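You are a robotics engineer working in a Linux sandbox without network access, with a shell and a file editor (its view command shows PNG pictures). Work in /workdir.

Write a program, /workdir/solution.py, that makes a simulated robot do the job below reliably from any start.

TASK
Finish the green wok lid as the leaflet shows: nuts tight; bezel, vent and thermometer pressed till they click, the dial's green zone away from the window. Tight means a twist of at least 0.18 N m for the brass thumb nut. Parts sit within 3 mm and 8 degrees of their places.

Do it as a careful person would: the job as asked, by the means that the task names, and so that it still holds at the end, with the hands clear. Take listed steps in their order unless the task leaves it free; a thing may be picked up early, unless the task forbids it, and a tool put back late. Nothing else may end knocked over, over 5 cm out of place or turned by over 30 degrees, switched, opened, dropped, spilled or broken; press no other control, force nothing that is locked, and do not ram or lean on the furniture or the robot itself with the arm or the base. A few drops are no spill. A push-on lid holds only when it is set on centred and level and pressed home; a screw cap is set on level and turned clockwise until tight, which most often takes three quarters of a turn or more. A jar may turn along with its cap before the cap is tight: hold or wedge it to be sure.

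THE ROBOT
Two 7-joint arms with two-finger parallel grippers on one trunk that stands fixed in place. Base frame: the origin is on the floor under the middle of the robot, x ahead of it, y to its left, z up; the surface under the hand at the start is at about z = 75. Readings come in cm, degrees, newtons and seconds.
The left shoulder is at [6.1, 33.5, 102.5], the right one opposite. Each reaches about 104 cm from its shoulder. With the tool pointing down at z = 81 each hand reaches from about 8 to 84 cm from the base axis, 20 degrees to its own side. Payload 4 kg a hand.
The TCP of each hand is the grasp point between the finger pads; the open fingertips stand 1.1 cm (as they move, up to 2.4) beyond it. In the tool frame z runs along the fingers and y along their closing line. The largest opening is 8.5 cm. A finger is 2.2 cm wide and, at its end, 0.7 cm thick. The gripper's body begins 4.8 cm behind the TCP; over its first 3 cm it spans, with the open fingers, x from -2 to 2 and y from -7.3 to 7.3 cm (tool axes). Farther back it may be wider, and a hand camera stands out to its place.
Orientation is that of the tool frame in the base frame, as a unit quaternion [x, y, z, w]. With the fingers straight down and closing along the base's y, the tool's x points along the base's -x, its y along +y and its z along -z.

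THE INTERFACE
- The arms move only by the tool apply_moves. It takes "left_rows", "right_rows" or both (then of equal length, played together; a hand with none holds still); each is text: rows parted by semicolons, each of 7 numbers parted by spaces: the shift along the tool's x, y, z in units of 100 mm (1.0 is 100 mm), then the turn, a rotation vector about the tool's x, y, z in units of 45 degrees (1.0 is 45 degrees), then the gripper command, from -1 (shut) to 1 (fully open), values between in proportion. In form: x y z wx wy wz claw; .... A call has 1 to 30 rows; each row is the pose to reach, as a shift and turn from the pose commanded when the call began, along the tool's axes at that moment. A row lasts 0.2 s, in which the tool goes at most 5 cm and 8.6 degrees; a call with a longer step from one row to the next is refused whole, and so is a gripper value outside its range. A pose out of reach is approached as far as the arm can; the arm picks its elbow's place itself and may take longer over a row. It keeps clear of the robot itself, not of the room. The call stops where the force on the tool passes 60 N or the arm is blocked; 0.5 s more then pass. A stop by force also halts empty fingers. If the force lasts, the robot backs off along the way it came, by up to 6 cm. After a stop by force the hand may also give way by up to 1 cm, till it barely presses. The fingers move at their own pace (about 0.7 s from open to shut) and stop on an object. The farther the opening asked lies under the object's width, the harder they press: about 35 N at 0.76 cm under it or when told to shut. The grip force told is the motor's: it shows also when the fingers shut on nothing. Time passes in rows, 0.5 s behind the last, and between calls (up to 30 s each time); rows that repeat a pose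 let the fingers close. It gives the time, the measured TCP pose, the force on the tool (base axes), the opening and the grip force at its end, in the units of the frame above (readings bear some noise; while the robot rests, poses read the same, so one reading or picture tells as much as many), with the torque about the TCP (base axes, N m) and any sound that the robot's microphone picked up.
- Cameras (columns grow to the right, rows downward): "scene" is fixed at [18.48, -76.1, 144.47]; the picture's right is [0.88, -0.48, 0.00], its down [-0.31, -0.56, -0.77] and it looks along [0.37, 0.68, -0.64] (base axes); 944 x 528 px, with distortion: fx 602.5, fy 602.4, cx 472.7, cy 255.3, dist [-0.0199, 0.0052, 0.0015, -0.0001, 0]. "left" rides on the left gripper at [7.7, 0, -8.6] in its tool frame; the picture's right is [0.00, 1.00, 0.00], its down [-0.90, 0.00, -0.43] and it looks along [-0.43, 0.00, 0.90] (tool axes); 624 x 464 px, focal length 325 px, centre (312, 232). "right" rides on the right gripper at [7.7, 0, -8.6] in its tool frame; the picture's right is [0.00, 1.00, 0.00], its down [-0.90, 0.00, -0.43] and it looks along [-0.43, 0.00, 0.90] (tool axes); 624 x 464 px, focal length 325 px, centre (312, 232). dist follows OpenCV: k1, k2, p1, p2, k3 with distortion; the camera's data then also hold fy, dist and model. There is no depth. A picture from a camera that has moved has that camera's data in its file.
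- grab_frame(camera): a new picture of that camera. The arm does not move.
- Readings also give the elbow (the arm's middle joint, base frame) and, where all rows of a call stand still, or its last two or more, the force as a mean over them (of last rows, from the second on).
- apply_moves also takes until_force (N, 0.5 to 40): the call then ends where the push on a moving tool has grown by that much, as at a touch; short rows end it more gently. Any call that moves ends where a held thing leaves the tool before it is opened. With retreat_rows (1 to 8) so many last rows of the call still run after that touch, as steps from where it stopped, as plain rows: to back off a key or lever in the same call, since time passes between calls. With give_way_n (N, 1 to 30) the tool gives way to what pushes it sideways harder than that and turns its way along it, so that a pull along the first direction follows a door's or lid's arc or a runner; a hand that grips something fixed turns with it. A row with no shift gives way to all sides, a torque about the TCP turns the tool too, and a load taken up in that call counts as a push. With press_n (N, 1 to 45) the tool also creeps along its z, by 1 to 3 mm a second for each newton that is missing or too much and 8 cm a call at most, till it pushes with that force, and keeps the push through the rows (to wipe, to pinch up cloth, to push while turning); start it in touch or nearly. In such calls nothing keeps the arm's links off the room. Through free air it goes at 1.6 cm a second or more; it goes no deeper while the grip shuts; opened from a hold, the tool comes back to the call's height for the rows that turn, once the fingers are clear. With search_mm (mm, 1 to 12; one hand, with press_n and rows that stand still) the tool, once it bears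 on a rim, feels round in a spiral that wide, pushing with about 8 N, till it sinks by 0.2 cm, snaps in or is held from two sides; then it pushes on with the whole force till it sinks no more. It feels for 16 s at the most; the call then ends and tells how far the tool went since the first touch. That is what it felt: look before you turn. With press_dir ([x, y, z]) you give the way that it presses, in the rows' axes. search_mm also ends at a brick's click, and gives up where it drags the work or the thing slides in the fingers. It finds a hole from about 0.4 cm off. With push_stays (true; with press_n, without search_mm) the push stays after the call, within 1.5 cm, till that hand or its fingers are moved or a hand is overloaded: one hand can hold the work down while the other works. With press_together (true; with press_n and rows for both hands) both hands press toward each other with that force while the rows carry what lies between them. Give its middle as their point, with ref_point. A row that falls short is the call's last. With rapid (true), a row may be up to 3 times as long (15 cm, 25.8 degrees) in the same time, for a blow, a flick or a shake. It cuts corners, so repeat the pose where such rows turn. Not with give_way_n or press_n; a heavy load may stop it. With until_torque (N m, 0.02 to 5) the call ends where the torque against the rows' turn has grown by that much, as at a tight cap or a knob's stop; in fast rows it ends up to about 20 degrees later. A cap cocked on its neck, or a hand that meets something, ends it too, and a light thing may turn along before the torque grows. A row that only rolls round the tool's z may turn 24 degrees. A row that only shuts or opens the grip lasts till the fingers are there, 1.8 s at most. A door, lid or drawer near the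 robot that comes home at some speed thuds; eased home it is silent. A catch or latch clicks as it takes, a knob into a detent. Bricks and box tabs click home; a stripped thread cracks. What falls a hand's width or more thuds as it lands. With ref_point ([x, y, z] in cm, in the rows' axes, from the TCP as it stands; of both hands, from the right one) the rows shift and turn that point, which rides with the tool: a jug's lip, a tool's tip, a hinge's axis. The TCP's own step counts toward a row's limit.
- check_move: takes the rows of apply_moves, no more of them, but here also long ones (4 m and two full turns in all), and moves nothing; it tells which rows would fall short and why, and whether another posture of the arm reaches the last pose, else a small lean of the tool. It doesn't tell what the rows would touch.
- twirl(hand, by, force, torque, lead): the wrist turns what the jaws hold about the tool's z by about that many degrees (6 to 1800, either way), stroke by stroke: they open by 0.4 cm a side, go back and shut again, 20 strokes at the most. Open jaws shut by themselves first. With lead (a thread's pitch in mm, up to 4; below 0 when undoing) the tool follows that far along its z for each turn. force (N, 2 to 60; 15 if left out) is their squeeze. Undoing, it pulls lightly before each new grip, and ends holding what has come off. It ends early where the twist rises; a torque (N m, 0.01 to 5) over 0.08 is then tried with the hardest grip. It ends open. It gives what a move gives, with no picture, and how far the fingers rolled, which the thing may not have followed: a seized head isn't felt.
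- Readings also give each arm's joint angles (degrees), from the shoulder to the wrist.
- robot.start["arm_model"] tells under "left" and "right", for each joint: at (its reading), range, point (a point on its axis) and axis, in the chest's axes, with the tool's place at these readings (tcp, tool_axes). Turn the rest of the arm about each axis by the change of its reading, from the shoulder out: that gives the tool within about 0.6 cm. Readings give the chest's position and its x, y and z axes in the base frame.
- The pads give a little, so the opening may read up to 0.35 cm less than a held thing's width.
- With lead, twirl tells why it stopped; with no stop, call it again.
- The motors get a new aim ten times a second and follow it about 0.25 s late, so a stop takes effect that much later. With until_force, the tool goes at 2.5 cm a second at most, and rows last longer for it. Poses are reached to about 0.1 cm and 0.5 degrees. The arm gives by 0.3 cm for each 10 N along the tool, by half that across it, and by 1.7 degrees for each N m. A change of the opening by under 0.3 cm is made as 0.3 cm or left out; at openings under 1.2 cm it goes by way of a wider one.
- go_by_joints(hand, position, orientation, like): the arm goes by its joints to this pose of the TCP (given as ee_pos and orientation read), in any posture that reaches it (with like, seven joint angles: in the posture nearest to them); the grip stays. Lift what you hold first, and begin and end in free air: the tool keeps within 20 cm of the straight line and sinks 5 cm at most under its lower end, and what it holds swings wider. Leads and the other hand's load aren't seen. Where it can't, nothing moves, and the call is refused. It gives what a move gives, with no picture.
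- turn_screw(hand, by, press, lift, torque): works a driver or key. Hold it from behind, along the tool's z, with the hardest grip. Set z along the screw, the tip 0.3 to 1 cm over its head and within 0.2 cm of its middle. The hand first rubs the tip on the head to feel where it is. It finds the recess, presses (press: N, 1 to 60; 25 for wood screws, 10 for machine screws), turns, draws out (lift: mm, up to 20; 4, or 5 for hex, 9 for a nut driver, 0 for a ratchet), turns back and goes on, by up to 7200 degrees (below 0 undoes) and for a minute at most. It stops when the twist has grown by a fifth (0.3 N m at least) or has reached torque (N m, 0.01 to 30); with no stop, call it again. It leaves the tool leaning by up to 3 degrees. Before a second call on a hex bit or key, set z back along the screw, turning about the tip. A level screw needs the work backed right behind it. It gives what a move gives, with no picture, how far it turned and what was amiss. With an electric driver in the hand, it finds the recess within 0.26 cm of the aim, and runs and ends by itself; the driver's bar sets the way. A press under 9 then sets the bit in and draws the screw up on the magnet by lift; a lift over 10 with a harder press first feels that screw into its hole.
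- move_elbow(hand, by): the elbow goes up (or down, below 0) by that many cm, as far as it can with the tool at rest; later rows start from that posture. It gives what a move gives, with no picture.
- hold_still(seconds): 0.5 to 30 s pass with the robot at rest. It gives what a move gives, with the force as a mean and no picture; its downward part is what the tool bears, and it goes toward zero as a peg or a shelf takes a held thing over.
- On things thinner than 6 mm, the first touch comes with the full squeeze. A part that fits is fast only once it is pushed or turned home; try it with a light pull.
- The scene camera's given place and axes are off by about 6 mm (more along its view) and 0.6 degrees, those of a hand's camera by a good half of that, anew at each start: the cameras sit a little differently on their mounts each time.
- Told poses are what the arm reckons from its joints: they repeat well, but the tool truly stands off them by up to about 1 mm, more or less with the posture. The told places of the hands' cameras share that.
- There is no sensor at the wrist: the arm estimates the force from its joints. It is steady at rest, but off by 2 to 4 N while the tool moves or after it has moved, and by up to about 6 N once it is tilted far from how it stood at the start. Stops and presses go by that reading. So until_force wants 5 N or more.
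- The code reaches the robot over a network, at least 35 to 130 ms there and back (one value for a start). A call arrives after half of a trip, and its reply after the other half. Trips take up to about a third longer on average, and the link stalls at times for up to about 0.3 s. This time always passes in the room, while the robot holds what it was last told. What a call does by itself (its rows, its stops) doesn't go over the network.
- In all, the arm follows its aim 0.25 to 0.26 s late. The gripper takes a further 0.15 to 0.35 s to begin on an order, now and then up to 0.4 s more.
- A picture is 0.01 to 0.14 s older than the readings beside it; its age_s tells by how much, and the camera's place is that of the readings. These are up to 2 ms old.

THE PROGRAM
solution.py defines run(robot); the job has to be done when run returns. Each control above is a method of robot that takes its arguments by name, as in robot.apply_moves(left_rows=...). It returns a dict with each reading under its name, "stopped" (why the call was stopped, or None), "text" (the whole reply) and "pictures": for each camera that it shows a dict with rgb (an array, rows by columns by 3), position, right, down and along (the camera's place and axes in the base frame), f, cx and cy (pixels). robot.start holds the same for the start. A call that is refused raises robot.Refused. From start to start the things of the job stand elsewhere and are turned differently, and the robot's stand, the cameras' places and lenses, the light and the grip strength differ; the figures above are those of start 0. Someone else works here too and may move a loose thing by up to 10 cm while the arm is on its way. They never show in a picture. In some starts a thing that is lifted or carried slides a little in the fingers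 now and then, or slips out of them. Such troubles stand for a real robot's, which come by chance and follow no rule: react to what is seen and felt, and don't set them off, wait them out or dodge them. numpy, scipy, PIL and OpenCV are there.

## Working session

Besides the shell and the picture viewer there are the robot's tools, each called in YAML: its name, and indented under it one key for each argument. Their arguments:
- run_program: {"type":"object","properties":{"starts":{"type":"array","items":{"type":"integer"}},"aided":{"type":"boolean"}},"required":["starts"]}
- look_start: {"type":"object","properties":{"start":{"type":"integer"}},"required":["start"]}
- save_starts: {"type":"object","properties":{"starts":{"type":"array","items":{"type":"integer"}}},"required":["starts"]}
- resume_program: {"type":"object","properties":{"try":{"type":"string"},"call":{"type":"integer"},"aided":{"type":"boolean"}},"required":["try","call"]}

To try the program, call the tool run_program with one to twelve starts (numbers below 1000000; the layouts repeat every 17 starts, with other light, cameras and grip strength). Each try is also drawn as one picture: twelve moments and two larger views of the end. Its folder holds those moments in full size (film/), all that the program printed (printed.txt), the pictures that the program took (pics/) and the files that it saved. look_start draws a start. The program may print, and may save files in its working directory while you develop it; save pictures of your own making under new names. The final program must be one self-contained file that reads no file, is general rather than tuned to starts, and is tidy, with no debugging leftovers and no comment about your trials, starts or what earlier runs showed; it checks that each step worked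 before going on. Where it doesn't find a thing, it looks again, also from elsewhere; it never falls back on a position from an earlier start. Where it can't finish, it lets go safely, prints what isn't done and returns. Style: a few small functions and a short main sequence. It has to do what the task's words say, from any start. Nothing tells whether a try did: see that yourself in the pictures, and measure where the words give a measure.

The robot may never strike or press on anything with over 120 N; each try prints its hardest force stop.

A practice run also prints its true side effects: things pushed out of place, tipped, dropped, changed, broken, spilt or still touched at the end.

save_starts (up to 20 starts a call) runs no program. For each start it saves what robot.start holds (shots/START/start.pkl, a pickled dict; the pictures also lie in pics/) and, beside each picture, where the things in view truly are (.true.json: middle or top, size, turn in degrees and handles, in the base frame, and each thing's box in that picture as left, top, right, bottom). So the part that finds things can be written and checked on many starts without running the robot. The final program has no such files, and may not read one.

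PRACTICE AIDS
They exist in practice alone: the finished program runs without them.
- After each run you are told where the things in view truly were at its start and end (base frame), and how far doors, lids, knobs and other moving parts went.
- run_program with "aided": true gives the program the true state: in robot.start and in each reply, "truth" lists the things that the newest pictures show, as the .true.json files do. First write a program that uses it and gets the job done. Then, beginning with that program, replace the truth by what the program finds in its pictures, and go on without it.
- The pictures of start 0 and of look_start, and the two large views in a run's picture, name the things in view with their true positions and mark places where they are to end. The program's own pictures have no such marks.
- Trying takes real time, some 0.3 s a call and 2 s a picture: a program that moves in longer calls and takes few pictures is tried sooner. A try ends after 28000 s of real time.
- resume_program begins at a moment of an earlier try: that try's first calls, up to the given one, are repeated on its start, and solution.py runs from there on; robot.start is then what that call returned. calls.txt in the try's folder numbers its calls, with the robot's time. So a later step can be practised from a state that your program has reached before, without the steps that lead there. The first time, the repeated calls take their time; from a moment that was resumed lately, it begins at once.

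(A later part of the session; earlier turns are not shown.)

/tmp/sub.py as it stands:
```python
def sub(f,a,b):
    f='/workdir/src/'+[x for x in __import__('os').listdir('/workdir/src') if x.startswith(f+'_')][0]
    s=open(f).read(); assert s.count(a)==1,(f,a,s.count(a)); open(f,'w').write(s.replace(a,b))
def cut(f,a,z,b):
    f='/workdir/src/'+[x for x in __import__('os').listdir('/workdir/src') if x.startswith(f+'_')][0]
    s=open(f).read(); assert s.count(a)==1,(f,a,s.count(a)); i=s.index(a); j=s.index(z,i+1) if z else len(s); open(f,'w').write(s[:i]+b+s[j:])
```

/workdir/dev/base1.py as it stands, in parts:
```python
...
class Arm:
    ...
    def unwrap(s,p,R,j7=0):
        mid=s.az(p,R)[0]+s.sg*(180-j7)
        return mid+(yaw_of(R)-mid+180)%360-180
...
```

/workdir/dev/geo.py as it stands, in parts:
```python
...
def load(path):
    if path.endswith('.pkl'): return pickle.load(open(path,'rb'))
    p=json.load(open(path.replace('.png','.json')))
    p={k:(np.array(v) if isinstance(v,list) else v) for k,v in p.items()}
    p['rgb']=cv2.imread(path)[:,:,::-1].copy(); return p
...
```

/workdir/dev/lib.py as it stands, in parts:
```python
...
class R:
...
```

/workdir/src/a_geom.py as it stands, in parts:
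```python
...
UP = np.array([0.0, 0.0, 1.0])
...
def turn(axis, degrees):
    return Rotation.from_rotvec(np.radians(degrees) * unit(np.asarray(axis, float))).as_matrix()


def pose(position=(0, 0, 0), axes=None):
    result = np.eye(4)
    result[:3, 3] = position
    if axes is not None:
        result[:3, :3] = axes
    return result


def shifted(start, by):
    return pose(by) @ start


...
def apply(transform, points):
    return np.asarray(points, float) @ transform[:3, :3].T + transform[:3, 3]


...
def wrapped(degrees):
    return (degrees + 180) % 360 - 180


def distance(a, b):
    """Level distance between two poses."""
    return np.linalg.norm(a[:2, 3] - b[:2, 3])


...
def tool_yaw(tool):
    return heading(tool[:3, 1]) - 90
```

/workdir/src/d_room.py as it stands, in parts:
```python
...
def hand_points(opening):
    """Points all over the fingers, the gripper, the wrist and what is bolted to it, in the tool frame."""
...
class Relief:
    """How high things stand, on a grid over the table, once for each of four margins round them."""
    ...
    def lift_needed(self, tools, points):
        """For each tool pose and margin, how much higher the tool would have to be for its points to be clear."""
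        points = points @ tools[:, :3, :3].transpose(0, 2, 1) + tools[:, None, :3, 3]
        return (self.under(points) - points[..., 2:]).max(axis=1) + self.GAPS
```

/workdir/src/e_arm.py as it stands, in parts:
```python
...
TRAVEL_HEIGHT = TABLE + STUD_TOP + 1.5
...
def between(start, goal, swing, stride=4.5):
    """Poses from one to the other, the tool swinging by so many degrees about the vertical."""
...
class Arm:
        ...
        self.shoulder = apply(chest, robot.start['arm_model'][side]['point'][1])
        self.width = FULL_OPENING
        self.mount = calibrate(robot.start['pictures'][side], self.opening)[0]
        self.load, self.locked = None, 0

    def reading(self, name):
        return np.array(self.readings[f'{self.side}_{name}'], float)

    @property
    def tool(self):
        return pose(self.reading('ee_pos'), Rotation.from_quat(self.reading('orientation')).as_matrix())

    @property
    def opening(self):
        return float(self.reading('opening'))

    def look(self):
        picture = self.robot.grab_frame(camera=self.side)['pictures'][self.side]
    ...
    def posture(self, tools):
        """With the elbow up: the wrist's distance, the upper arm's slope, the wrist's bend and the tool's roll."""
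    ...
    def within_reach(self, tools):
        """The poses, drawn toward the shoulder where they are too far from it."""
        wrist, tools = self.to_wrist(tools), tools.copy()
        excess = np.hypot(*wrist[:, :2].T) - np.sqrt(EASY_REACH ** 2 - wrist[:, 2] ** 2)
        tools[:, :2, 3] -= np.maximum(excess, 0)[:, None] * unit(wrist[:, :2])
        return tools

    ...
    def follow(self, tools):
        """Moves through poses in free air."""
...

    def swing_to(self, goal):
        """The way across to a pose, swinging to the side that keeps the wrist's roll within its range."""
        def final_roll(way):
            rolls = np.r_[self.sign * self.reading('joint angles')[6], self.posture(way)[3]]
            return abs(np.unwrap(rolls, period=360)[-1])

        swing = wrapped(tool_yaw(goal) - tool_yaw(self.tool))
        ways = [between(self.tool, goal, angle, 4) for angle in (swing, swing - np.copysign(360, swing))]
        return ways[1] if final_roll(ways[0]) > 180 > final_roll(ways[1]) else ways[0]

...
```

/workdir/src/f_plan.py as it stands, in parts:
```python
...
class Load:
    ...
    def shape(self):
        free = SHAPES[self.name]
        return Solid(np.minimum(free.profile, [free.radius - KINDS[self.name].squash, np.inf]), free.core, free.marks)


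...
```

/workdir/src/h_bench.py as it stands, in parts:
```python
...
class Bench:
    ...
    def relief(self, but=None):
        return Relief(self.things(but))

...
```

```bash
cd /workdir; cat > /tmp/sw3.py <<'E'
exec(open('/workdir/dev/lib.py').read())
np.set_printoptions(precision=0,suppress=True,linewidth=200)
rows=pickle.load(open('/tmp/sw.pkl','rb'))
st=load('/workdir/runs/024_start115/start.pkl'); chest=pose(st['chest position'],np.transpose(st['chest axes']))
arms={s:Arm(R(st),s) for s in('left','right')}
def fk(side,q):
    m=st['arm_model'][side]; T=np.eye(4)
    for at,p,a,v in zip(m['at'],m['point'],m['axis'],q):
        T=T@pose(p)@pose(axes=turn(a,v-at))@pose(-np.array(p))
    return chest@T@pose(m['tcp'],np.transpose(m['tool_axes']))
last={}; out=[]
for r in rows:
    k=(r[0],r[2]); T=fk(r[2],r[7])
    if k in last and r[0]>='015':
        T0,q0,sw0=last[k]
        if distance(T0,T)>15:
            a=arms[r[2]]; a.readings=dict(a.readings); s=r[2]
            a.readings[s+'_ee_pos']=T0[:3,3]; a.readings[s+'_orientation']=Rotation.from_matrix(T0[:3,:3]).as_quat(); a.readings[s+'_joint angles']=q0
            way=a.swing_to(T); way[:,2,3]=np.maximum(way[:,2,3],90)
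            p=a.posture(way)
            out.append((r[0],r[1],s,sw0,r[3],p[0].min(),p[1].min(),p[2].min(),p[2][-1],r[8],T0,T,q0))
    last[k]=(T,r[7],r[3])
pickle.dump(out,open('/tmp/sw3.pkl','wb'))
print(len(out))
b=np.array([o[7] for o in out]); print(np.histogram(b,[0,10,15,20,25,30,35,40,50,180]))
for o in sorted(out,key=lambda o:o[7])[:70]: print(o[0],o[1],o[2][0],'sw %.0f->%.0f reach %.0f slope %.0f bend %.0f end %.0f'%o[3:9],'SHORT'*o[9],o[10][:3,3],o[11][:3,3])
print('big swivels')
for o in out:
    if o[4]>75 and o[3]<75 or o[9]: print(o[0],o[1],o[2][0],'sw %.0f->%.0f reach %.0f slope %.0f bend %.0f end %.0f'%o[3:9],'SHORT'*o[9],o[10][:3,3],o[11][:3,3])
E
python3 /tmp/sw3.py
```

```text
6354
(array([  12,    1,    6,    9,   13,   29,   35, 2594, 3655]), array([  0,  10,  15,  20,  25,  30,  35,  40,  50, 180]))
024_start115 201 l sw 139->36 reach 27 slope 9 bend 5 end 65  [39.  6. 80.] [43. 54. 98.]
024_start115 175 l sw 137->38 reach 28 slope 9 bend 5 end 66  [39.  5. 81.] [44. 54. 98.]
024_start115 221 l sw -5->15 reach 28 slope 10 bend 6 end 45  [44. 54. 98.] [40.  5. 83.]
024_start115 166 l sw -5->134 reach 28 slope 9 bend 6 end 46  [44. 54. 98.] [39.  5. 82.]
024_start115 146 l sw 143->39 reach 28 slope 7 bend 6 end 65  [39.  8. 89.] [44. 53. 98.]
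024_start124 335 l sw 123->49 reach 33 slope 11 bend 7 end 65  [39. -7. 89.] [44. 53. 98.]
018_start89 222 r sw 117->49 reach 35 slope 12 bend 7 end 65  [38. 11. 90.] [ 44. -54.  98.]
017_start68 677 r sw 104->46 reach 35 slope 14 bend 7 end 65  [43. 10. 89.] [ 44. -54.  98.]
017_start68 652 r sw 112->48 reach 35 slope 14 bend 8 end 65  [43.  9. 89.] [ 44. -54.  98.]
017_start68 702 r sw 103->38 reach 35 slope 13 bend 8 end 65  [43.  8. 90.] [ 44. -54.  98.]
024_start115 115 l sw 135->36 reach 28 slope 6 bend 9 end 66  [39.  6. 89.] [44. 54. 98.]
024_start124 314 l sw 122->44 reach 32 slope 10 bend 9 end 64  [39. -6. 90.] [44. 54. 98.]
017_start68 633 l sw -17->-100 reach 35 slope 10 bend 11 end 65  [44. 53. 98.] [ 51. -34.  82.]
016_start53 186 r sw -77->-12 reach 39 slope 12 bend 17 end 66  [56. 26. 82.] [ 44. -54.  99.]
017_start72 548 l sw 31->11 reach 38 slope 14 bend 17 end 66  [ 36. -15.  89.] [44. 54. 98.]
024_start119 166 r sw -73->5 reach 48 slope 30 bend 18 end 53  [74. -2. 89.] [ 53. -27.  82.]
016_start53 105 r sw -68->-4 reach 39 slope 13 bend 18 end 66  [56. 26. 84.] [ 44. -53.  98.]
016_start53 166 r sw -74->-9 reach 39 slope 13 bend 18 end 65  [56. 27. 82.] [ 44. -53.  98.]
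016_start53 126 r sw -73->-9 reach 39 slope 14 bend 20 end 65  [56. 26. 82.] [ 44. -53.  98.]
016_start53 184 r sw -16->-77 reach 46 slope 22 bend 20 end 57  [ 64. -33. 101.] [56. 26. 82.]
016_start53 146 r sw -76->-10 reach 39 slope 13 bend 21 end 65  [56. 26. 82.] [ 44. -53.  98.]
018_start99 185 r sw -12->21 reach 41 slope 17 bend 21 end 69 SHORT [ 65. -47. 101.] [41. 32. 87.]
016_start53 124 r sw -11->-73 reach 47 slope 22 bend 21 end 63  [ 64. -33. 101.] [56. 26. 82.]
015_start34 190 l sw 110->39 reach 40 slope 16 bend 23 end 65  [ 42. -13.  90.] [44. 53. 98.]
018_start87 79 r sw -62->-0 reach 36 slope 15 bend 23 end 65  [ 60. -14.  81.] [ 44. -54.  98.]
018_start89 391 r sw -22->-16 reach 46 slope 21 bend 24 end 48  [ 64. -33. 101.] [49. 39. 83.]
017_start84 801 l sw -29->-84 reach 38 slope 17 bend 25 end 60  [44. 53. 98.] [63. 35. 83.]
018_start99 165 r sw 4->33 reach 44 slope 21 bend 25 end 69 SHORT [ 68. -40. 101.] [40. 33. 87.]
018_start99 225 r sw -11->16 reach 44 slope 21 bend 25 end 69 SHORT [ 68. -40. 101.] [40. 33. 87.]
016_start53 103 r sw -15->-68 reach 45 slope 23 bend 25 end 58  [ 65. -47. 100.] [56. 26. 84.]
016_start53 164 r sw -21->-74 reach 45 slope 23 bend 26 end 59  [ 65. -47. 100.] [56. 27. 82.]
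018_start93 171 r sw -11->15 reach 43 slope 22 bend 26 end 93  [ 68. -40. 101.] [38. 22. 81.]
016_start53 144 r sw -19->-76 reach 48 slope 26 bend 27 end 70  [ 68. -40. 101.] [56. 26. 82.]
018_start99 145 r sw -6->15 reach 45 slope 20 bend 28 end 69 SHORT [ 64. -32. 101.] [41. 32. 86.]
017_start81 415 r sw -19->-8 reach 46 slope 22 bend 28 end 73  [ 64. -33. 101.] [54. 19. 83.]
018_start99 205 r sw 5->33 reach 45 slope 19 bend 29 end 70 SHORT [ 64. -33. 102.] [40. 32. 87.]
018_start89 221 r sw -5->117 reach 42 slope 19 bend 29 end 29 SHORT [ 44. -53.  98.] [38. 11. 90.]
018_start93 339 r sw -7->-13 reach 35 slope 7 bend 30 end 33  [ 44. -53.  98.] [39.  5. 89.]
017_start68 284 l sw -75->-7 reach 53 slope 36 bend 30 end 52  [73. -1. 87.] [50. -3. 83.]
016_start56 71 l sw 9->-52 reach 51 slope 35 bend 30 end 83  [60.  7. 86.] [75. 33. 85.]
017_start75 393 r sw -12->19 reach 49 slope 23 bend 30 end 84  [ 64. -33. 101.] [62. 16. 82.]
018_start93 313 r sw -7->-12 reach 35 slope 7 bend 30 end 33  [ 44. -54.  98.] [39.  5. 90.]
018_start93 189 l sw -15->-23 reach 35 slope 9 bend 30 end 45  [44. 53. 98.] [ 38. -25.  83.]
017_start82 274 l sw -72->-13 reach 45 slope 16 bend 30 end 66  [71. -9. 91.] [44. 54. 98.]
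017_start72 241 l sw -13->-73 reach 41 slope 17 bend 30 end 72  [44. 53. 98.] [64. 18. 83.]
018_start93 365 r sw -7->-13 reach 36 slope 7 bend 30 end 33  [ 45. -54.  99.] [39.  5. 89.]
024_start124 72 l sw 10->-45 reach 51 slope 35 bend 30 end 83  [60.  7. 86.] [75. 34. 86.]
018_start93 287 r sw -6->-11 reach 35 slope 7 bend 31 end 33  [ 44. -53.  98.] [40.  4. 90.]
024_start118 180 r sw -71->-9 reach 48 slope 30 bend 31 end 57  [67.  1. 87.] [ 53. -25.  82.]
018_start89 410 l sw -20->-13 reach 32 slope 7 bend 31 end 67  [44. 53. 98.] [ 39. -16.  83.]
017_start72 276 r sw -70->-9 reach 44 slope 18 bend 31 end 65  [72.  4. 87.] [ 44. -53.  98.]
017_start68 640 l sw -99->-29 reach 55 slope 39 bend 31 end 89  [ 51. -33.  82.] [46. 11. 81.]
016_start51 114 r sw -7->16 reach 39 slope 13 bend 32 end 76  [ 44. -53.  98.] [59.  9. 82.]
016_start51 148 r sw -56->-1 reach 45 slope 18 bend 32 end 65  [73. -3. 87.] [ 44. -53.  98.]
017_start68 219 r sw 5->32 reach 39 slope 14 bend 32 end 76  [ 43. -54.  98.] [59.  9. 82.]
017_start69 119 l sw -12->-62 reach 44 slope 19 bend 32 end 63  [44. 54. 98.] [69.  6. 82.]
017_start72 532 l sw 5->14 reach 38 slope 11 bend 33 end 65  [44. 54. 98.] [ 48. -31.  82.]
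018_start89 131 r sw -5->-5 reach 35 slope 9 bend 33 end 68  [ 44. -53.  98.] [41. 26. 83.]
018_start93 314 r sw -12->-17 reach 43 slope 30 bend 34 end 39 SHORT [39.  5. 90.] [37. 43. 90.]
018_start93 367 r sw -17->-5 reach 36 slope 6 bend 34 end 65  [35. 43. 90.] [ 44. -53.  98.]
018_start93 289 r sw -16->-4 reach 36 slope 6 bend 34 end 65  [36. 43. 89.] [ 44. -53.  98.]
017_start79 211 r sw -70->-29 reach 38 slope 18 bend 34 end 34  [41. 22. 81.] [ 42. -14.  90.]
018_start93 340 r sw -13->-17 reach 43 slope 30 bend 34 end 39 SHORT [39.  5. 89.] [37. 43. 90.]
018_start93 341 r sw -17->-4 reach 37 slope 6 bend 34 end 66  [37. 43. 90.] [ 44. -53.  98.]
018_start93 288 r sw -11->-16 reach 43 slope 30 bend 34 end 40 SHORT [40.  4. 90.] [36. 43. 89.]
018_start93 315 r sw -17->-4 reach 37 slope 5 bend 34 end 66  [37. 43. 90.] [ 44. -53.  98.]
018_start93 366 r sw -13->-17 reach 44 slope 30 bend 34 end 39 SHORT [39.  5. 89.] [35. 43. 90.]
018_start100 256 r sw -72->-10 reach 43 slope 17 bend 35 end 64  [67. -0. 87.] [ 44. -53.  97.]
017_start79 212 r sw -29->-16 reach 38 slope 11 bend 35 end 65  [ 42. -14.  90.] [ 44. -53.  98.]
024_start125 181 r sw -36->-4 reach 48 slope 30 bend 35 end 54  [45.  2. 86.] [ 62. -11.  90.]
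big swivels
017_start68 651 r sw -1->112 reach 46 slope 20 bend 39 end 39 SHORT [ 44. -53.  98.] [43.  9. 89.]
017_start68 676 r sw 50->104 reach 46 slope 19 bend 39 end 39 SHORT [ 44. -53.  98.] [43. 10. 89.]
017_start68 701 r sw 48->103 reach 45 slope 20 bend 39 end 39 SHORT [ 44. -53.  98.] [43.  8. 90.]
017_start73 512 r sw 72->76 reach 58 slope 28 bend 50 end 50  [ 47.  -3. 101.] [ 64.  -9. 101.]
017_start73 543 r sw 72->75 reach 58 slope 28 bend 49 end 49  [ 50. -10. 101.] [ 68. -17. 102.]
017_start73 587 l sw -41->-61 reach 43 slope 13 bend 55 end 74 SHORT [44. 54. 98.] [ 38. -19.  89.]
017_start73 608 l sw -6->-28 reach 43 slope 14 bend 54 end 73 SHORT [44. 53. 98.] [ 39. -18.  88.]
017_start73 624 r sw 72->76 reach 58 slope 28 bend 51 end 51  [ 47.  -3. 101.] [ 64.  -9. 101.]
017_start73 629 l sw -6->-33 reach 43 slope 14 bend 55 end 78 SHORT [43. 54. 98.] [ 39. -23.  89.]
017_start73 645 r sw 73->75 reach 58 slope 28 bend 50 end 50  [ 50. -11. 101.] [ 68. -16. 101.]
017_start73 650 l sw -5->-39 reach 43 slope 14 bend 55 end 72 SHORT [44. 53. 98.] [ 39. -16.  88.]
017_start73 666 r sw 74->75 reach 54 slope 21 bend 44 end 44  [ 47. -16. 101.] [ 65. -22. 101.]
017_start73 671 l sw -5->-22 reach 43 slope 13 bend 54 end 69 SHORT [44. 54. 99.] [ 39. -15.  89.]
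017_start73 687 r sw 74->77 reach 58 slope 28 bend 50 end 50  [ 46.  -3. 101.] [ 64.  -9. 101.]
017_start73 692 l sw -6->-23 reach 43 slope 14 bend 55 end 72 SHORT [43. 54. 97.] [ 39. -19.  89.]
017_start73 708 r sw 74->77 reach 58 slope 28 bend 50 end 50  [ 50. -10. 101.] [ 68. -16. 101.]
017_start77 475 r sw 41->81 reach 58 slope 38 bend 65 end 78  [ 58. -23.  91.] [63. -1. 92.]
017_start77 506 r sw 70->79 reach 51 slope 16 bend 70 end 72  [ 47. -44. 101.] [ 47. -16. 101.]
017_start77 512 r sw 70->104 reach 54 slope 26 bend 45 end 70 SHORT [ 65. -46. 101.] [ 62. -12.  89.]
017_start77 535 r sw 77->105 reach 54 slope 26 bend 46 end 69 SHORT [ 64. -32. 101.] [ 63. -12.  90.]
017_start77 555 r sw 76->104 reach 56 slope 29 bend 47 end 70 SHORT [ 68. -40. 101.] [ 63. -13.  89.]
017_start77 578 r sw 70->102 reach 54 slope 26 bend 45 end 70 SHORT [ 65. -47. 101.] [ 62. -12.  89.]
017_start77 598 r sw 74->103 reach 54 slope 26 bend 46 end 70 SHORT [ 64. -33. 101.] [ 63. -13.  90.]
017_start77 618 r sw 73->105 reach 56 slope 29 bend 48 end 71 SHORT [ 68. -40. 101.] [ 63. -13.  89.]
017_start77 635 r sw 75->77 reach 51 slope 16 bend 69 end 72  [ 47. -43. 101.] [ 47. -16. 101.]
017_start77 641 r sw 68->102 reach 54 slope 26 bend 46 end 70 SHORT [ 65. -46. 101.] [ 63. -13.  89.]
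017_start77 661 r sw 77->101 reach 54 slope 26 bend 46 end 70 SHORT [ 64. -33. 101.] [ 63. -13.  90.]
018_start89 221 r sw -5->117 reach 42 slope 19 bend 29 end 29 SHORT [ 44. -53.  98.] [38. 11. 90.]
018_start93 288 r sw -11->-16 reach 43 slope 30 bend 34 end 40 SHORT [40.  4. 90.] [36. 43. 89.]
018_start93 314 r sw -12->-17 reach 43 slope 30 bend 34 end 39 SHORT [39.  5. 90.] [37. 43. 90.]
018_start93 340 r sw -13->-17 reach 43 slope 30 bend 34 end 39 SHORT [39.  5. 89.] [37. 43. 90.]
018_start93 366 r sw -13->-17 reach 44 slope 30 bend 34 end 39 SHORT [39.  5. 89.] [35. 43. 90.]
018_start99 145 r sw -6->15 reach 45 slope 20 bend 28 end 69 SHORT [ 64. -32. 101.] [41. 32. 86.]
018_start99 165 r sw 4->33 reach 44 slope 21 bend 25 end 69 SHORT [ 68. -40. 101.] [40. 33. 87.]
018_start99 185 r sw -12->21 reach 41 slope 17 bend 21 end 69 SHORT [ 65. -47. 101.] [41. 32. 87.]
018_start99 205 r sw 5->33 reach 45 slope 19 bend 29 end 70 SHORT [ 64. -33. 102.] [40. 32. 87.]
018_start99 225 r sw -11->16 reach 44 slope 21 bend 25 end 69 SHORT [ 68. -40. 101.] [40. 33. 87.]
024_start115 114 l sw -3->135 reach 38 slope 19 bend 45 end 45 SHORT [44. 53. 98.] [39.  6. 89.]
024_start115 145 l sw -2->143 reach 35 slope 15 bend 39 end 40 SHORT [41. 26. 89.] [39.  8. 89.]
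024_start115 166 l sw -5->134 reach 28 slope 9 bend 6 end 46  [44. 54. 98.] [39.  5. 82.]
024_start115 195 l sw -4->123 reach 39 slope 20 bend 46 end 46 SHORT [44. 53. 98.] [39.  6. 86.]
024_start115 228 l sw 16->-7 reach 42 slope 28 bend 50 end 65 SHORT [39.  6. 81.] [65. -1. 91.]
024_start124 313 l sw 2->122 reach 42 slope 19 bend 39 end 39 SHORT [43. 54. 98.] [39. -6. 90.]
024_start124 334 l sw -5->123 reach 42 slope 19 bend 36 end 36 SHORT [44. 54. 98.] [39. -7. 89.]
```

```bash
cd /workdir; for a in "024_start115 114" "024_start124 313" "017_start68 651" "018_start89 221"; do set -- $a; echo == $a; grep -n -B6 -A3 "^  #$2 " runs/$1/log.txt | cut -c1-330; done
```

```text
== 024_start115 114
185-  #110 look right v31
186-  #111 t232 apply right_rows=22 [39.51  9.94 83.61] F [1. 1. 1.] Tz -0.11 w8.52/0 q [ 48  61 -34  60  43  90  24] |  right joints allow a turn about the tool's z of: [250.0, -160.0]
187-  #112 look right v32
188-scrutinised grommet 1.33 [41.06  6.21 75.49] ax[-39.7  -13.47] h-71.3 tilt 47 True
189-===== fetch grommet left cost 8.2 from [41.06  6.21 75.49] ax[-39.7  -13.47] h-71.3 held [-0.18  0.    3.37] ax[ 9.95 -0.  ] h-90.0 leans 37 10
190-  #113 t243 apply right_rows=23 [ 43.77 -53.54  98.16] F [ 2. -0.  0.] Tz 0.00 w8.52/0 q [-36  20  -9  94   4  66  -3] |  right joints allow a turn about the tool's z of: [240.0, -240.0]
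191:  #114 t252 apply left_rows=29 [39.03  6.18 89.73] F [1. 2. 1.] Tz 0.10 w3.43/0 q [  99  105  138  122  -80  102 -176] |  left hand out of reach, approached as far as the arm can: row 25 (row 25: joint 7 at its end (1 is at the shoulder); short by 0.6 cm and 2.0 degrees) left joints allow a turn about the tool's z of: [320.0
192-SETBACK grommet the left arm did not get through: it fell short
193-  #115 t259 apply left_rows=27 [44.33 53.43 98.01] F [-0. -0. -0.] Tz 0.15 w3.43/0 q [ 15  32  68  95 -30  74  31] |  left joints allow a turn about the tool's z of: [170.0, -240.0]
194-  #116 t263 go_by hand=left like=[-32, 20, -5, 94, 2, 66, 0] [44.01 53.6  98.01] F [-0.  1. -1.] Tz 0.02 w3.43/0 q [-31  20  -3  94   1  66  -1] |  
== 024_start124 313
507-  #309 look right v91
508-  #310 t806 apply right_rows=22 [39.86 -9.48 84.79] F [1. 2. 1.] Tz -0.05 w8.52/0 q [ 16  32 -26 109  20  44  52] |  right joints allow a turn about the tool's z of: [310.0, -170.0]
509-  #311 look right v92
510-scrutinised nut 1.23 [ 40.93 -10.21  76.26] ax[-56.88  -6.96] h-83.0 tilt 90 True
511-===== fetch nut left cost 70.7 from [ 40.93 -10.21  76.26] ax[-56.88  -6.96] h-83.0 held [-0.96  0.    2.6 ] ax[43.89  0.  ] h-90.0 leans 40 50
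512-  #312 t816 apply right_rows=22 [ 44.14 -53.49  97.98] F [ 1.  3. -1.] Tz -0.09 w8.52/0 q [-21  20  10  94  -4  66   4] |  right joints allow a turn about the tool's z of: [240.0, -240.0]
513:  #313 t826 apply left_rows=27 [39.03 -5.77 89.32] F [-0.  2.  1.] Tz -0.13 w3.51/0 q [ 108   98  126  114  -88   89 -171] |  left hand out of reach, approached as far as the arm can: row 22 (row 22: the arm can't take that pose from this posture; short by 1.8 cm and 5.0 degrees) left joints allow a turn about the tool's z o
514-SETBACK nut the left arm did not get through: it fell short
515-  #314 t832 apply left_rows=24 [43.38 53.44 98.02] F [2. 1. 1.] Tz 0.01 w3.51/0 q [ 19  36  79  97 -37  77  38] |  left joints allow a turn about the tool's z of: [160.0, -240.0]
516-  #315 t836 go_by hand=left like=[-32, 20, -5, 94, 2, 66, 0] [43.58 53.36 98.01] F [-0.  1.  1.] Tz -0.22 w3.51/0 q [-31  20  -4  95   1  66   0] |  
== 017_start68 651
1054-  #647 look left v213
1055-  #648 t1618 apply left_rows=22 [45.1  10.86 84.77] F [1. 0. 2.] Tz -0.03 w8.53/0 q [  6  38 -37 101  29  50 -40] |  left joints allow a turn about the tool's z of: [250.0, -220.0]
1056-  #649 look left v214
1057-scrutinised nut 1.26 [45.3  10.62 76.28] ax[-57.28   1.38] h-91.4 tilt 90 True
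1058-===== fetch nut right cost 70.6 from [45.3  10.62 76.28] ax[-57.28   1.38] h-91.4 held [-0.96  0.    2.6 ] ax[43.89  0.  ] h-90.0 leans 40 50
1059-  #650 t1625 apply left_rows=16 [43.69 53.55 98.08] F [ 0. -2. -1.] Tz -0.11 w8.53/0 q [-50  23 -30  94  12  67 -11] |  left joints allow a turn about the tool's z of: [240.0, -180.0]
1060:  #651 t1634 apply right_rows=27 [42.91  8.48 89.3 ] F [-0. -0.  1.] Tz 0.10 w3.45/0 q [ 107   93  117  107  -88   78 -175] |  right hand out of reach, approached as far as the arm can: row 23 (row 23: joint 7 at its end (1 is at the shoulder); short by 2.2 cm and 5.0 degrees) right joints allow a turn about the tool's z of
1061-SETBACK nut the right arm did not get through: it fell short
1062-  #652 t1640 apply right_rows=24 [ 43.66 -53.47  97.91] F [-0.  1.  0.] Tz -0.01 w3.45/0 q [ 19  39  82  96 -39  80  40] |  right joints allow a turn about the tool's z of: [240.0, -160.0]
1063-  #653 t1642 apply left_rows=8 [ 50.1   37.97 100.89] F [0. 1. 1.] Tz -0.23 w8.53/0 q [-33  25 -39  87  16  73  -9] |  left joints allow a turn about the tool's z of: [230.0, -180.0]
== 018_start89 221
391-  #217 look left v72
392-  #218 t564 apply left_rows=22 [39.56 26.93 84.42] F [-1. -1.  1.] Tz 0.05 w8.53/0 q [-20  31 -14 118 -23  45 -48] |  left joints allow a turn about the tool's z of: [320.0, -180.0]
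393-  #219 look left v73
394-scrutinised thermometer 0.82 [41.15 22.65 77.15] ax[-57.18   0.4 ] h-90.4 tilt 94 False
395-===== fetch thermometer right cost 163.4 from [41.15 22.65 77.15] ax[-57.18   0.4 ] h-90.4 held [-2.61  0.    4.  ] ax[43.89  0.  ] h-89.8 leans 44 50
396-  #220 t570 apply left_rows=12 [43.84 53.64 97.99] F [-0.  0.  0.] Tz -0.19 w8.53/0 q [-37  21 -12  94   4  66  -4] |  left joints allow a turn about the tool's z of: [240.0, -240.0]
397:  #221 t579 apply right_rows=27 [37.8  11.25 90.14] F [-0. -0. -2.] Tz 0.34 w5.00/0 q [ 109   94  123  114  -96   88 -156] |  right hand out of reach, approached as far as the arm can: row 20 (row 20: the arm would meet the robot's body; short by 1.0 cm and 2.0 degrees) right joints allow a turn about the tool's z of: [0.0, 
398-SETBACK thermometer the right arm did not get through: it fell short
399-  #222 t584 apply right_rows=21 [ 44.09 -53.54  97.81] F [-2. -1.  1.] Tz -0.18 w5.00/0 q [ 19  40  82  96 -40  80  40] |  right joints allow a turn about the tool's z of: [240.0, -160.0]
400-  #223 t589 go_by hand=right like=[-32, 20, -5, 94, 2, 66, 0] [ 44.07 -53.54  98.02] F [ 0. -0.  0.] Tz -0.17 w5.00/0 q [-31  21  -4  94   2  66  -1] |  
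```

```bash
cd /workdir; cat > /tmp/sw4.py <<'E'
exec(open('/tmp/sw3.py').read().split('last={}')[0])
out=pickle.load(open('/tmp/sw3.pkl','rb'))
for key in (('024_start124',313),('024_start115',114),('024_start115',221),('017_start68',651),('015_start34',189)):
    for o in out:
        if o[:2]==key:
            s=o[2]; a=arms[s]; T0,T,q0=o[10:13]; a.readings=dict(a.readings)
            a.readings[s+'_ee_pos']=T0[:3,3]; a.readings[s+'_orientation']=Rotation.from_matrix(T0[:3,:3]).as_quat(); a.readings[s+'_joint angles']=q0
            sw=wrapped(tool_yaw(T)-tool_yaw(T0)); print(key,s,'yaw',round(tool_yaw(T0)),round(tool_yaw(T)),'z',T[:3,2]*100,'swing',round(sw), 'chosen',len(a.swing_to(T)))
            for ang in (sw,sw-np.copysign(360,sw)):
                way=between(T0,T,ang,4); way[:,2,3]=np.maximum(way[:,2,3],90); p=a.posture(way)
                print(' n',len(way),'reach',p[0][::2]); print('   bend',p[2][::2]); print('   roll',np.unwrap(p[3],period=360)[::2])
E
python3 /tmp/sw4.py
```

```text
('024_start124', 313) left yaw -152 -5 z [ 61.  -4. -79.] swing 147 chosen 29
 n 21 reach [50. 48. 47. 44. 41. 38. 34. 32. 32. 36. 42.]
   bend [67. 67. 66. 62. 55. 45. 32. 16.  8. 23. 39.]
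   roll [ -10.  -28.  -44.  -59.  -73.  -87. -103. -129. -236. -284. -294.]
 n 29 reach [50. 49. 48. 47. 47. 47. 47. 47. 47. 47. 46. 46. 45. 44. 42.]
   bend [66. 67. 68. 68. 68. 68. 68. 67. 66. 64. 62. 58. 53. 46. 39.]
   roll [ 4. 13. 20. 26. 31. 36. 40. 44. 48. 52. 56. 60. 63. 65. 66.]
('024_start115', 114) left yaw -151 16 z [ 57.  16. -81.] swing 168 chosen 27
 n 23 reach [50. 49. 47. 45. 42. 39. 35. 31. 29. 29. 32. 38.]
   bend [65. 66. 65. 63. 57. 49. 39. 25. 10. 15. 30. 45.]
   roll [ -10.  -27.  -43.  -57.  -71.  -84.  -98. -116. -162. -271. -298. -306.]
 n 27 reach [50. 49. 48. 48. 47. 47. 46. 45. 45. 44. 43. 41. 40. 38.]
   bend [65. 67. 68. 68. 68. 68. 67. 66. 64. 61. 58. 54. 50. 45.]
   roll [ 4. 13. 21. 27. 32. 37. 41. 44. 47. 50. 52. 53. 54. 54.]
('024_start115', 221) left yaw -151 17 z [ 58.  16. -80.] swing 168 chosen 23
 n 23 reach [50. 49. 47. 45. 42. 38. 34. 31. 28. 29. 33. 39.]
   bend [65. 65. 64. 60. 53. 44. 34. 21.  7. 13. 29. 45.]
   roll [ -11.  -28.  -44.  -58.  -70.  -81.  -93. -108. -148. -280. -299. -307.]
 n 27 reach [50. 49. 48. 47. 47. 46. 45. 45. 44. 44. 43. 42. 40. 39.]
   bend [65. 65. 65. 65. 64. 63. 62. 61. 60. 59. 57. 54. 50. 45.]
   roll [ 4. 13. 20. 26. 31. 35. 38. 41. 44. 47. 50. 52. 53. 53.]
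('017_start68', 651) right yaw -208 5 z [ 62.   5. -78.] swing -147 chosen 29
 n 21 reach [50. 49. 48. 46. 43. 40. 37. 35. 35. 39. 46.]
   bend [67. 67. 66. 62. 55. 45. 32. 16.  8. 22. 39.]
   roll [ 11.  29.  46.  62.  76.  90. 106. 131. 231. 281. 290.]
 n 29 reach [50. 50. 49. 49. 49. 49. 49. 50. 50. 50. 50. 49. 48. 47. 46.]
   bend [66. 68. 69. 70. 70. 71. 71. 70. 69. 67. 64. 60. 54. 47. 39.]
   roll [ -4. -12. -19. -25. -30. -35. -40. -44. -49. -53. -58. -62. -65. -68. -70.]
```

```bash
cd /workdir; cp -r src src_old5; cat /tmp/sub.py; python3 - <<'E'
exec(open('/tmp/sub.py').read())
cut('e','    def swing_to(self, goal):','    @property\n    def home','''    def way_to(self, goal, swing, relief):
        """Up as far as the things on the way ask for, across, and down to a pose."""
        start, way = self.tool, between(self.tool, goal, swing, 4)
        points = hand_points(round(max(self.width, self.opening), 1))
        if self.load:
            points = np.vstack([points, apply(self.load.held, self.load.shape.points)])
        lowest = (way[:, 2, :3] @ points.T).min(axis=1)
        clear = way[:, 2, 3] + relief.lift_needed(self.within_reach(way), points)[:, -1]
        way[:, 2, 3] = np.maximum(way[:, 2, 3], max(clear.max(), TRAVEL_HEIGHT - lowest.min()))
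        top = shifted(start, max(way[0, 2, 3] - start[2, 3], 0) * UP)
        way = np.concatenate([between(start, top, 0, 3), way, between(way[-1], goal, 0, 3), [goal]])
        return self.within_reach(way)

    def travel(self, goal, relief):
        """Goes to a pose, swinging to the side that keeps the wrist bent and its roll within its range."""
        def trouble(way):
            _, _, bend, roll = self.posture(way)
            roll = np.unwrap(np.r_[self.sign * self.reading('joint angles')[6], roll], period=360)
            return max(abs(roll[-1]) - 175, 0) + max(30 - bend.min(), 0)

        swing = wrapped(tool_yaw(goal) - tool_yaw(self.tool))
        ways = [self.way_to(goal, angle, relief) for angle in (swing, swing - np.copysign(360, swing))]
        self.follow(min(ways, key=trouble))

''')
E
sed -n 135,185p src/e_arm.py; cat src/d_room.py; grep -n "swing_to" src/* dev/*.py
```

```text
def sub(f,a,b):
    f='/workdir/src/'+[x for x in __import__('os').listdir('/workdir/src') if x.startswith(f+'_')][0]
    s=open(f).read(); assert s.count(a)==1,(f,a,s.count(a)); open(f,'w').write(s.replace(a,b))
def cut(f,a,z,b):
    f='/workdir/src/'+[x for x in __import__('os').listdir('/workdir/src') if x.startswith(f+'_')][0]
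    s=open(f).read(); assert s.count(a)==1,(f,a,s.count(a)); i=s.index(a); j=s.index(z,i+1) if z else len(s); open(f,'w').write(s[:i]+b+s[j:])
        except Setback:
            self.open_to(self.opening + CLEARANCE)
            raise
        self.width = self.opening
        return stopped

    def way_to(self, goal, swing, relief):
        """Up as far as the things on the way ask for, across, and down to a pose."""
        start, way = self.tool, between(self.tool, goal, swing, 4)
        points = hand_points(round(max(self.width, self.opening), 1))
        if self.load:
            points = np.vstack([points, apply(self.load.held, self.load.shape.points)])
        lowest = (way[:, 2, :3] @ points.T).min(axis=1)
        clear = way[:, 2, 3] + relief.lift_needed(self.within_reach(way), points)[:, -1]
        way[:, 2, 3] = np.maximum(way[:, 2, 3], max(clear.max(), TRAVEL_HEIGHT - lowest.min()))
        top = shifted(start, max(way[0, 2, 3] - start[2, 3], 0) * UP)
        way = np.concatenate([between(start, top, 0, 3), way, between(way[-1], goal, 0, 3), [goal]])
        return self.within_reach(way)

    def travel(self, goal, relief):
        """Goes to a pose, swinging to the side that keeps the wrist bent and its roll within its range."""
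        def trouble(way):
            _, _, bend, roll = self.posture(way)
            roll = np.unwrap(np.r_[self.sign * self.reading('joint angles')[6], roll], period=360)
            return max(abs(roll[-1]) - 175, 0) + max(30 - bend.min(), 0)

        swing = wrapped(tool_yaw(goal) - tool_yaw(self.tool))
        ways = [self.way_to(goal, angle, relief) for angle in (swing, swing - np.copysign(360, swing))]
        self.follow(min(ways, key=trouble))

    @property
    def home(self):
        x, y, _ = self.shoulder
        return pose([x + 38, y + 20 * self.sign, TABLE + 23], tool_axes(180 + 28 * self.sign))

    def park(self, relief):
        """Goes home, and there into the posture that the plans count on."""
        if distance(self.tool, self.home) > 3:
            with contextlib.suppress(Setback):
                self.travel(self.home, relief)
        if distance(self.tool, self.home) > 3 or np.abs(self.reading('joint angles') - HOME_JOINTS).max() > 45:
            self.go_home_by_joints()

    def go_home_by_joints(self):
        self.call('go_by_joints', hand=self.side, position=self.home[:3, 3].tolist(), like=HOME_JOINTS,
                  orientation=Rotation.from_matrix(self.home[:3, :3]).as_quat().tolist())


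# ---------------------------------------------------------------- room for the hand

def box_points(low, high, step):
    grid = np.stack(np.meshgrid(*[np.linspace(a, b, int((b - a) / step) + 2) for a, b in zip(low, high)]), -1)
    return grid[np.any((grid == low) | (grid == high), axis=-1)]


@functools.cache
def hand_points(opening):
    """Points all over the fingers, the gripper, the wrist and what is bolted to it, in the tool frame."""
    points = [box_points((-2.1, -6.4 - opening / 8, -7.8), (2.1, 6.4 + opening / 8, -4.7), 1.1),
              box_points((-6.8, -4.3, -14), (4.3, 4.3, -7.8), 1.6), box_points((-4.5, -4.5, -31), (4.5, 4.5, -14), 4),
              box_points((4.3, -2.3, -13), (11.5, 2.3, -7.2), 1.6), box_points((4, -5, -18), (10, 5, -13), 4)]
    for behind in 0, 0.3, 0.6, 1, 1.5, 2.2, 3, 3.7, 4.6, 5.6, 6.6:
        across = np.linspace(-1, 1, 6) * (PAD_HALF_WIDTH if behind < 3.5 else 2)
        aside = opening / 2 + np.linspace(0, finger_thickness(behind), 3)
        points.append(list(itertools.product(across, [*aside, *-aside], [fingertip(opening) - behind])))
    return np.vstack(points)


class Relief:
    """How high things stand, on a grid over the table, once for each of four margins round them."""
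    CELL, CORNER, SIZE = 0.1, np.array([10, -75]), np.array([1000, 1500])
    MARGINS = (0.15, 0.4, 0.8, 2.0)
    GAPS = np.array([0.1, 0.15, 0.2, 2.0])

    def __init__(self, things):
        patches = []
        for thing in things:
            for solid, at in thing.shape.members:
                rings = apply(thing.where, at + solid.rings)
                for band in np.concatenate([rings, np.roll(rings, 1, axis=0)], axis=1):
                    patches.append((band[:, 2].max(), cv2.convexHull(self.cells(band))))
        layers = [np.full(self.SIZE[::-1], TABLE, np.float32) for _ in self.MARGINS]
        for height, outline in sorted(patches, key=lambda patch: patch[0]):
            for layer, margin in zip(layers, self.MARGINS if height > TABLE else ()):
                cv2.fillConvexPoly(layer, outline, height)
                cv2.polylines(layer, [outline], True, height, int(2 * margin / self.CELL))
        self.heights = np.dstack(layers)

    def cells(self, points):
        return np.clip(np.round((points[..., :2] - self.CORNER) / self.CELL), 0, self.SIZE - 1).astype(np.int32)

    def under(self, points):
        cells = self.cells(points)
        return self.heights[cells[..., 1], cells[..., 0]]

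    def lift_needed(self, tools, points):
        """For each tool pose and margin, how much higher the tool would have to be for its points to be clear."""
        points = points @ tools[:, :3, :3].transpose(0, 2, 1) + tools[:, None, :3, 3]
        return (self.under(points) - points[..., 2:]).max(axis=1) + self.GAPS
```

```bash
cd /workdir; cat > /tmp/sw5.py <<'E'
exec(open('/tmp/sw3.py').read().split('last={}')[0])
out=pickle.load(open('/tmp/sw3.pkl','rb')); rel=Relief([]); n=0; long_=0; t=time.time()
for o in out:
    s=o[2]; a=arms[s]; T0,T,q0=o[10:13]; a.readings=dict(a.readings)
    if o[9] and o[4]>100: T=T.copy(); T[2,3]=82
    a.readings[s+'_ee_pos']=T0[:3,3]; a.readings[s+'_orientation']=Rotation.from_matrix(T0[:3,:3]).as_quat(); a.readings[s+'_joint angles']=q0
    sw=wrapped(tool_yaw(T)-tool_yaw(T0)); angs=(sw,sw-np.copysign(360,sw))
    fr=lambda way: abs(np.unwrap(np.r_[a.sign*q0[6],a.posture(way)[3]],period=360)[-1])
    w=[between(T0,T,g,4) for g in angs]; old=int(fr(w[0])>180>fr(w[1]))
    ways=[a.way_to(T,g,rel) for g in angs]
    tr=[(fr(x),a.posture(x)[2].min()) for x in ways]; c=[max(f-175,0)+max(30-b,0) for f,b in tr]; new=int(np.argmin(c))
    long_+=new
    if old!=new or min(c)>5: print(o[0],o[1],s[0],'sw %.0f->%.0f'%o[3:5],'SHORT'*o[9],'old',old,'new',new,np.array(tr).ravel(),'swing %.0f'%sw,T0[:3,3],T[:3,3])
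print(len(out),long_,time.time()-t)
E
python3 /tmp/sw5.py
```

```text
015_start34 190 l sw 110->39  old 0 new 0 [  1.  23. 359.  40.] swing -144 [ 42. -13.  90.] [44. 53. 98.]
016_start53 105 r sw -68->-4  old 0 new 0 [  0.  17. 360.  54.] swing -128 [56. 26. 84.] [ 44. -53.  98.]
016_start53 124 r sw -11->-73  old 0 new 0 [102.  21. 258.  41.] swing 104 [ 64. -33. 101.] [56. 26. 82.]
016_start53 126 r sw -73->-9  old 0 new 0 [  1.  18. 361.  53.] swing -132 [56. 26. 82.] [ 44. -53.  98.]
016_start53 146 r sw -76->-10  old 0 new 0 [  0.  20. 360.  53.] swing -137 [56. 26. 82.] [ 44. -53.  98.]
016_start53 166 r sw -74->-9  old 0 new 0 [  0.  17. 360.  53.] swing -129 [56. 27. 82.] [ 44. -53.  98.]
016_start53 184 r sw -16->-77  old 0 new 0 [103.  20. 257.  40.] swing 100 [ 64. -33. 101.] [56. 26. 82.]
016_start53 186 r sw -77->-12  old 0 new 0 [  1.  16. 359.  54.] swing -128 [56. 26. 82.] [ 44. -54.  99.]
017_start68 633 l sw -17->-100  old 0 new 0 [108.  11. 252.  53.] swing -137 [44. 53. 98.] [ 51. -34.  82.]
017_start68 651 r sw -1->112 SHORT old 0 new 1 [308.   4.  52.  35.] swing -147 [ 44. -53.  98.] [43.  9. 82.]
017_start68 652 r sw 112->48  old 0 new 0 [  0.   8. 360.  39.] swing 147 [43.  9. 89.] [ 44. -54.  98.]
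017_start68 676 r sw 50->104 SHORT old 0 new 1 [309.   4.  51.  35.] swing -146 [ 44. -53.  98.] [43. 10. 82.]
017_start68 677 r sw 104->46  old 0 new 0 [  0.   7. 360.  39.] swing 146 [43. 10. 89.] [ 44. -54.  98.]
017_start68 701 r sw 48->103 SHORT old 0 new 1 [311.   5.  49.  35.] swing -149 [ 44. -53.  98.] [43.  8. 82.]
017_start68 702 r sw 103->38  old 0 new 0 [  1.   8. 359.  39.] swing 148 [43.  8. 90.] [ 44. -54.  98.]
017_start72 548 l sw 31->11  old 0 new 0 [  0.  17. 360.  25.] swing -117 [ 36. -15.  89.] [44. 54. 98.]
017_start77 466 r sw 24->12  old 0 new 0 [340.  45. 700.  45.] swing -26 [68. -2. 88.] [ 54. -41.  82.]
017_start84 801 l sw -29->-84  old 0 new 0 [144.  25. 216.  53.] swing -73 [44. 53. 98.] [63. 35. 83.]
018_start87 79 r sw -62->-0  old 0 new 0 [  0.  23. 360.  52.] swing -115 [ 60. -14.  81.] [ 44. -54.  98.]
018_start89 221 r sw -5->117 SHORT old 0 new 1 [314.   3.  46.  26.] swing -131 [ 44. -53.  98.] [38. 11. 82.]
018_start89 222 r sw 117->49  old 0 new 0 [  1.   7. 361.  29.] swing 130 [38. 11. 90.] [ 44. -54.  98.]
018_start89 391 r sw -22->-16  old 0 new 0 [ 90.  24. 450.   3.] swing 21 [ 64. -33. 101.] [49. 39. 83.]
018_start99 165 r sw 4->33 SHORT old 0 new 0 [104.  25. 104.   9.] swing 1 [ 68. -40. 101.] [40. 33. 87.]
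018_start99 185 r sw -12->21 SHORT old 0 new 0 [104.  21. 256.  45.] swing -0 [ 65. -47. 101.] [41. 32. 87.]
024_start115 114 l sw -3->135 SHORT old 0 new 1 [326.   4.  34.  38.] swing 168 [44. 53. 98.] [39.  6. 82.]
024_start115 115 l sw 135->36  old 0 new 0 [  0.   9. 360.  44.] swing -169 [39.  6. 89.] [44. 54. 98.]
024_start115 145 l sw -2->143 SHORT old 0 new 1 [342.   3.  18.  35.] swing 72 [41. 26. 89.] [39.  8. 82.]
024_start115 146 l sw 143->39  old 0 new 0 [  0.   6. 360.  39.] swing -173 [39.  8. 89.] [44. 53. 98.]
024_start115 166 l sw -5->134  old 0 new 1 [312.   5.  48.  40.] swing 161 [44. 54. 98.] [39.  5. 82.]
024_start115 175 l sw 137->38  old 0 new 0 [  1.   4. 361.  41.] swing -159 [39.  5. 81.] [44. 54. 98.]
024_start115 195 l sw -4->123 SHORT old 0 new 1 [313.   5.  47.  40.] swing 159 [44. 53. 98.] [39.  6. 82.]
024_start115 201 l sw 139->36  old 0 new 0 [  0.   4. 360.  41.] swing -159 [39.  6. 80.] [43. 54. 98.]
024_start115 221 l sw -5->15  old 0 new 1 [324.   5.  36.  39.] swing 168 [44. 54. 98.] [40.  5. 83.]
024_start115 230 l sw -7->-40  old 0 new 0 [247.  64. 607.  65.] swing -88 [65. -1. 91.] [58. 15. 93.]
024_start119 166 r sw -73->5  old 0 new 0 [ 96.  16. 264.  41.] swing -163 [74. -2. 89.] [ 53. -27.  82.]
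024_start124 313 l sw 2->122 SHORT old 0 new 1 [314.   3.  46.  35.] swing 147 [43. 54. 98.] [39. -6. 82.]
024_start124 314 l sw 122->44  old 0 new 0 [  0.   9. 360.  39.] swing -147 [39. -6. 90.] [44. 54. 98.]
024_start124 334 l sw -5->123 SHORT old 0 new 1 [314.   3.  46.  32.] swing 143 [44. 54. 98.] [39. -7. 82.]
024_start124 335 l sw 123->49  old 0 new 0 [  0.   7. 360.  36.] swing -143 [39. -7. 89.] [44. 53. 98.]
6354 47 69.17651891708374
```

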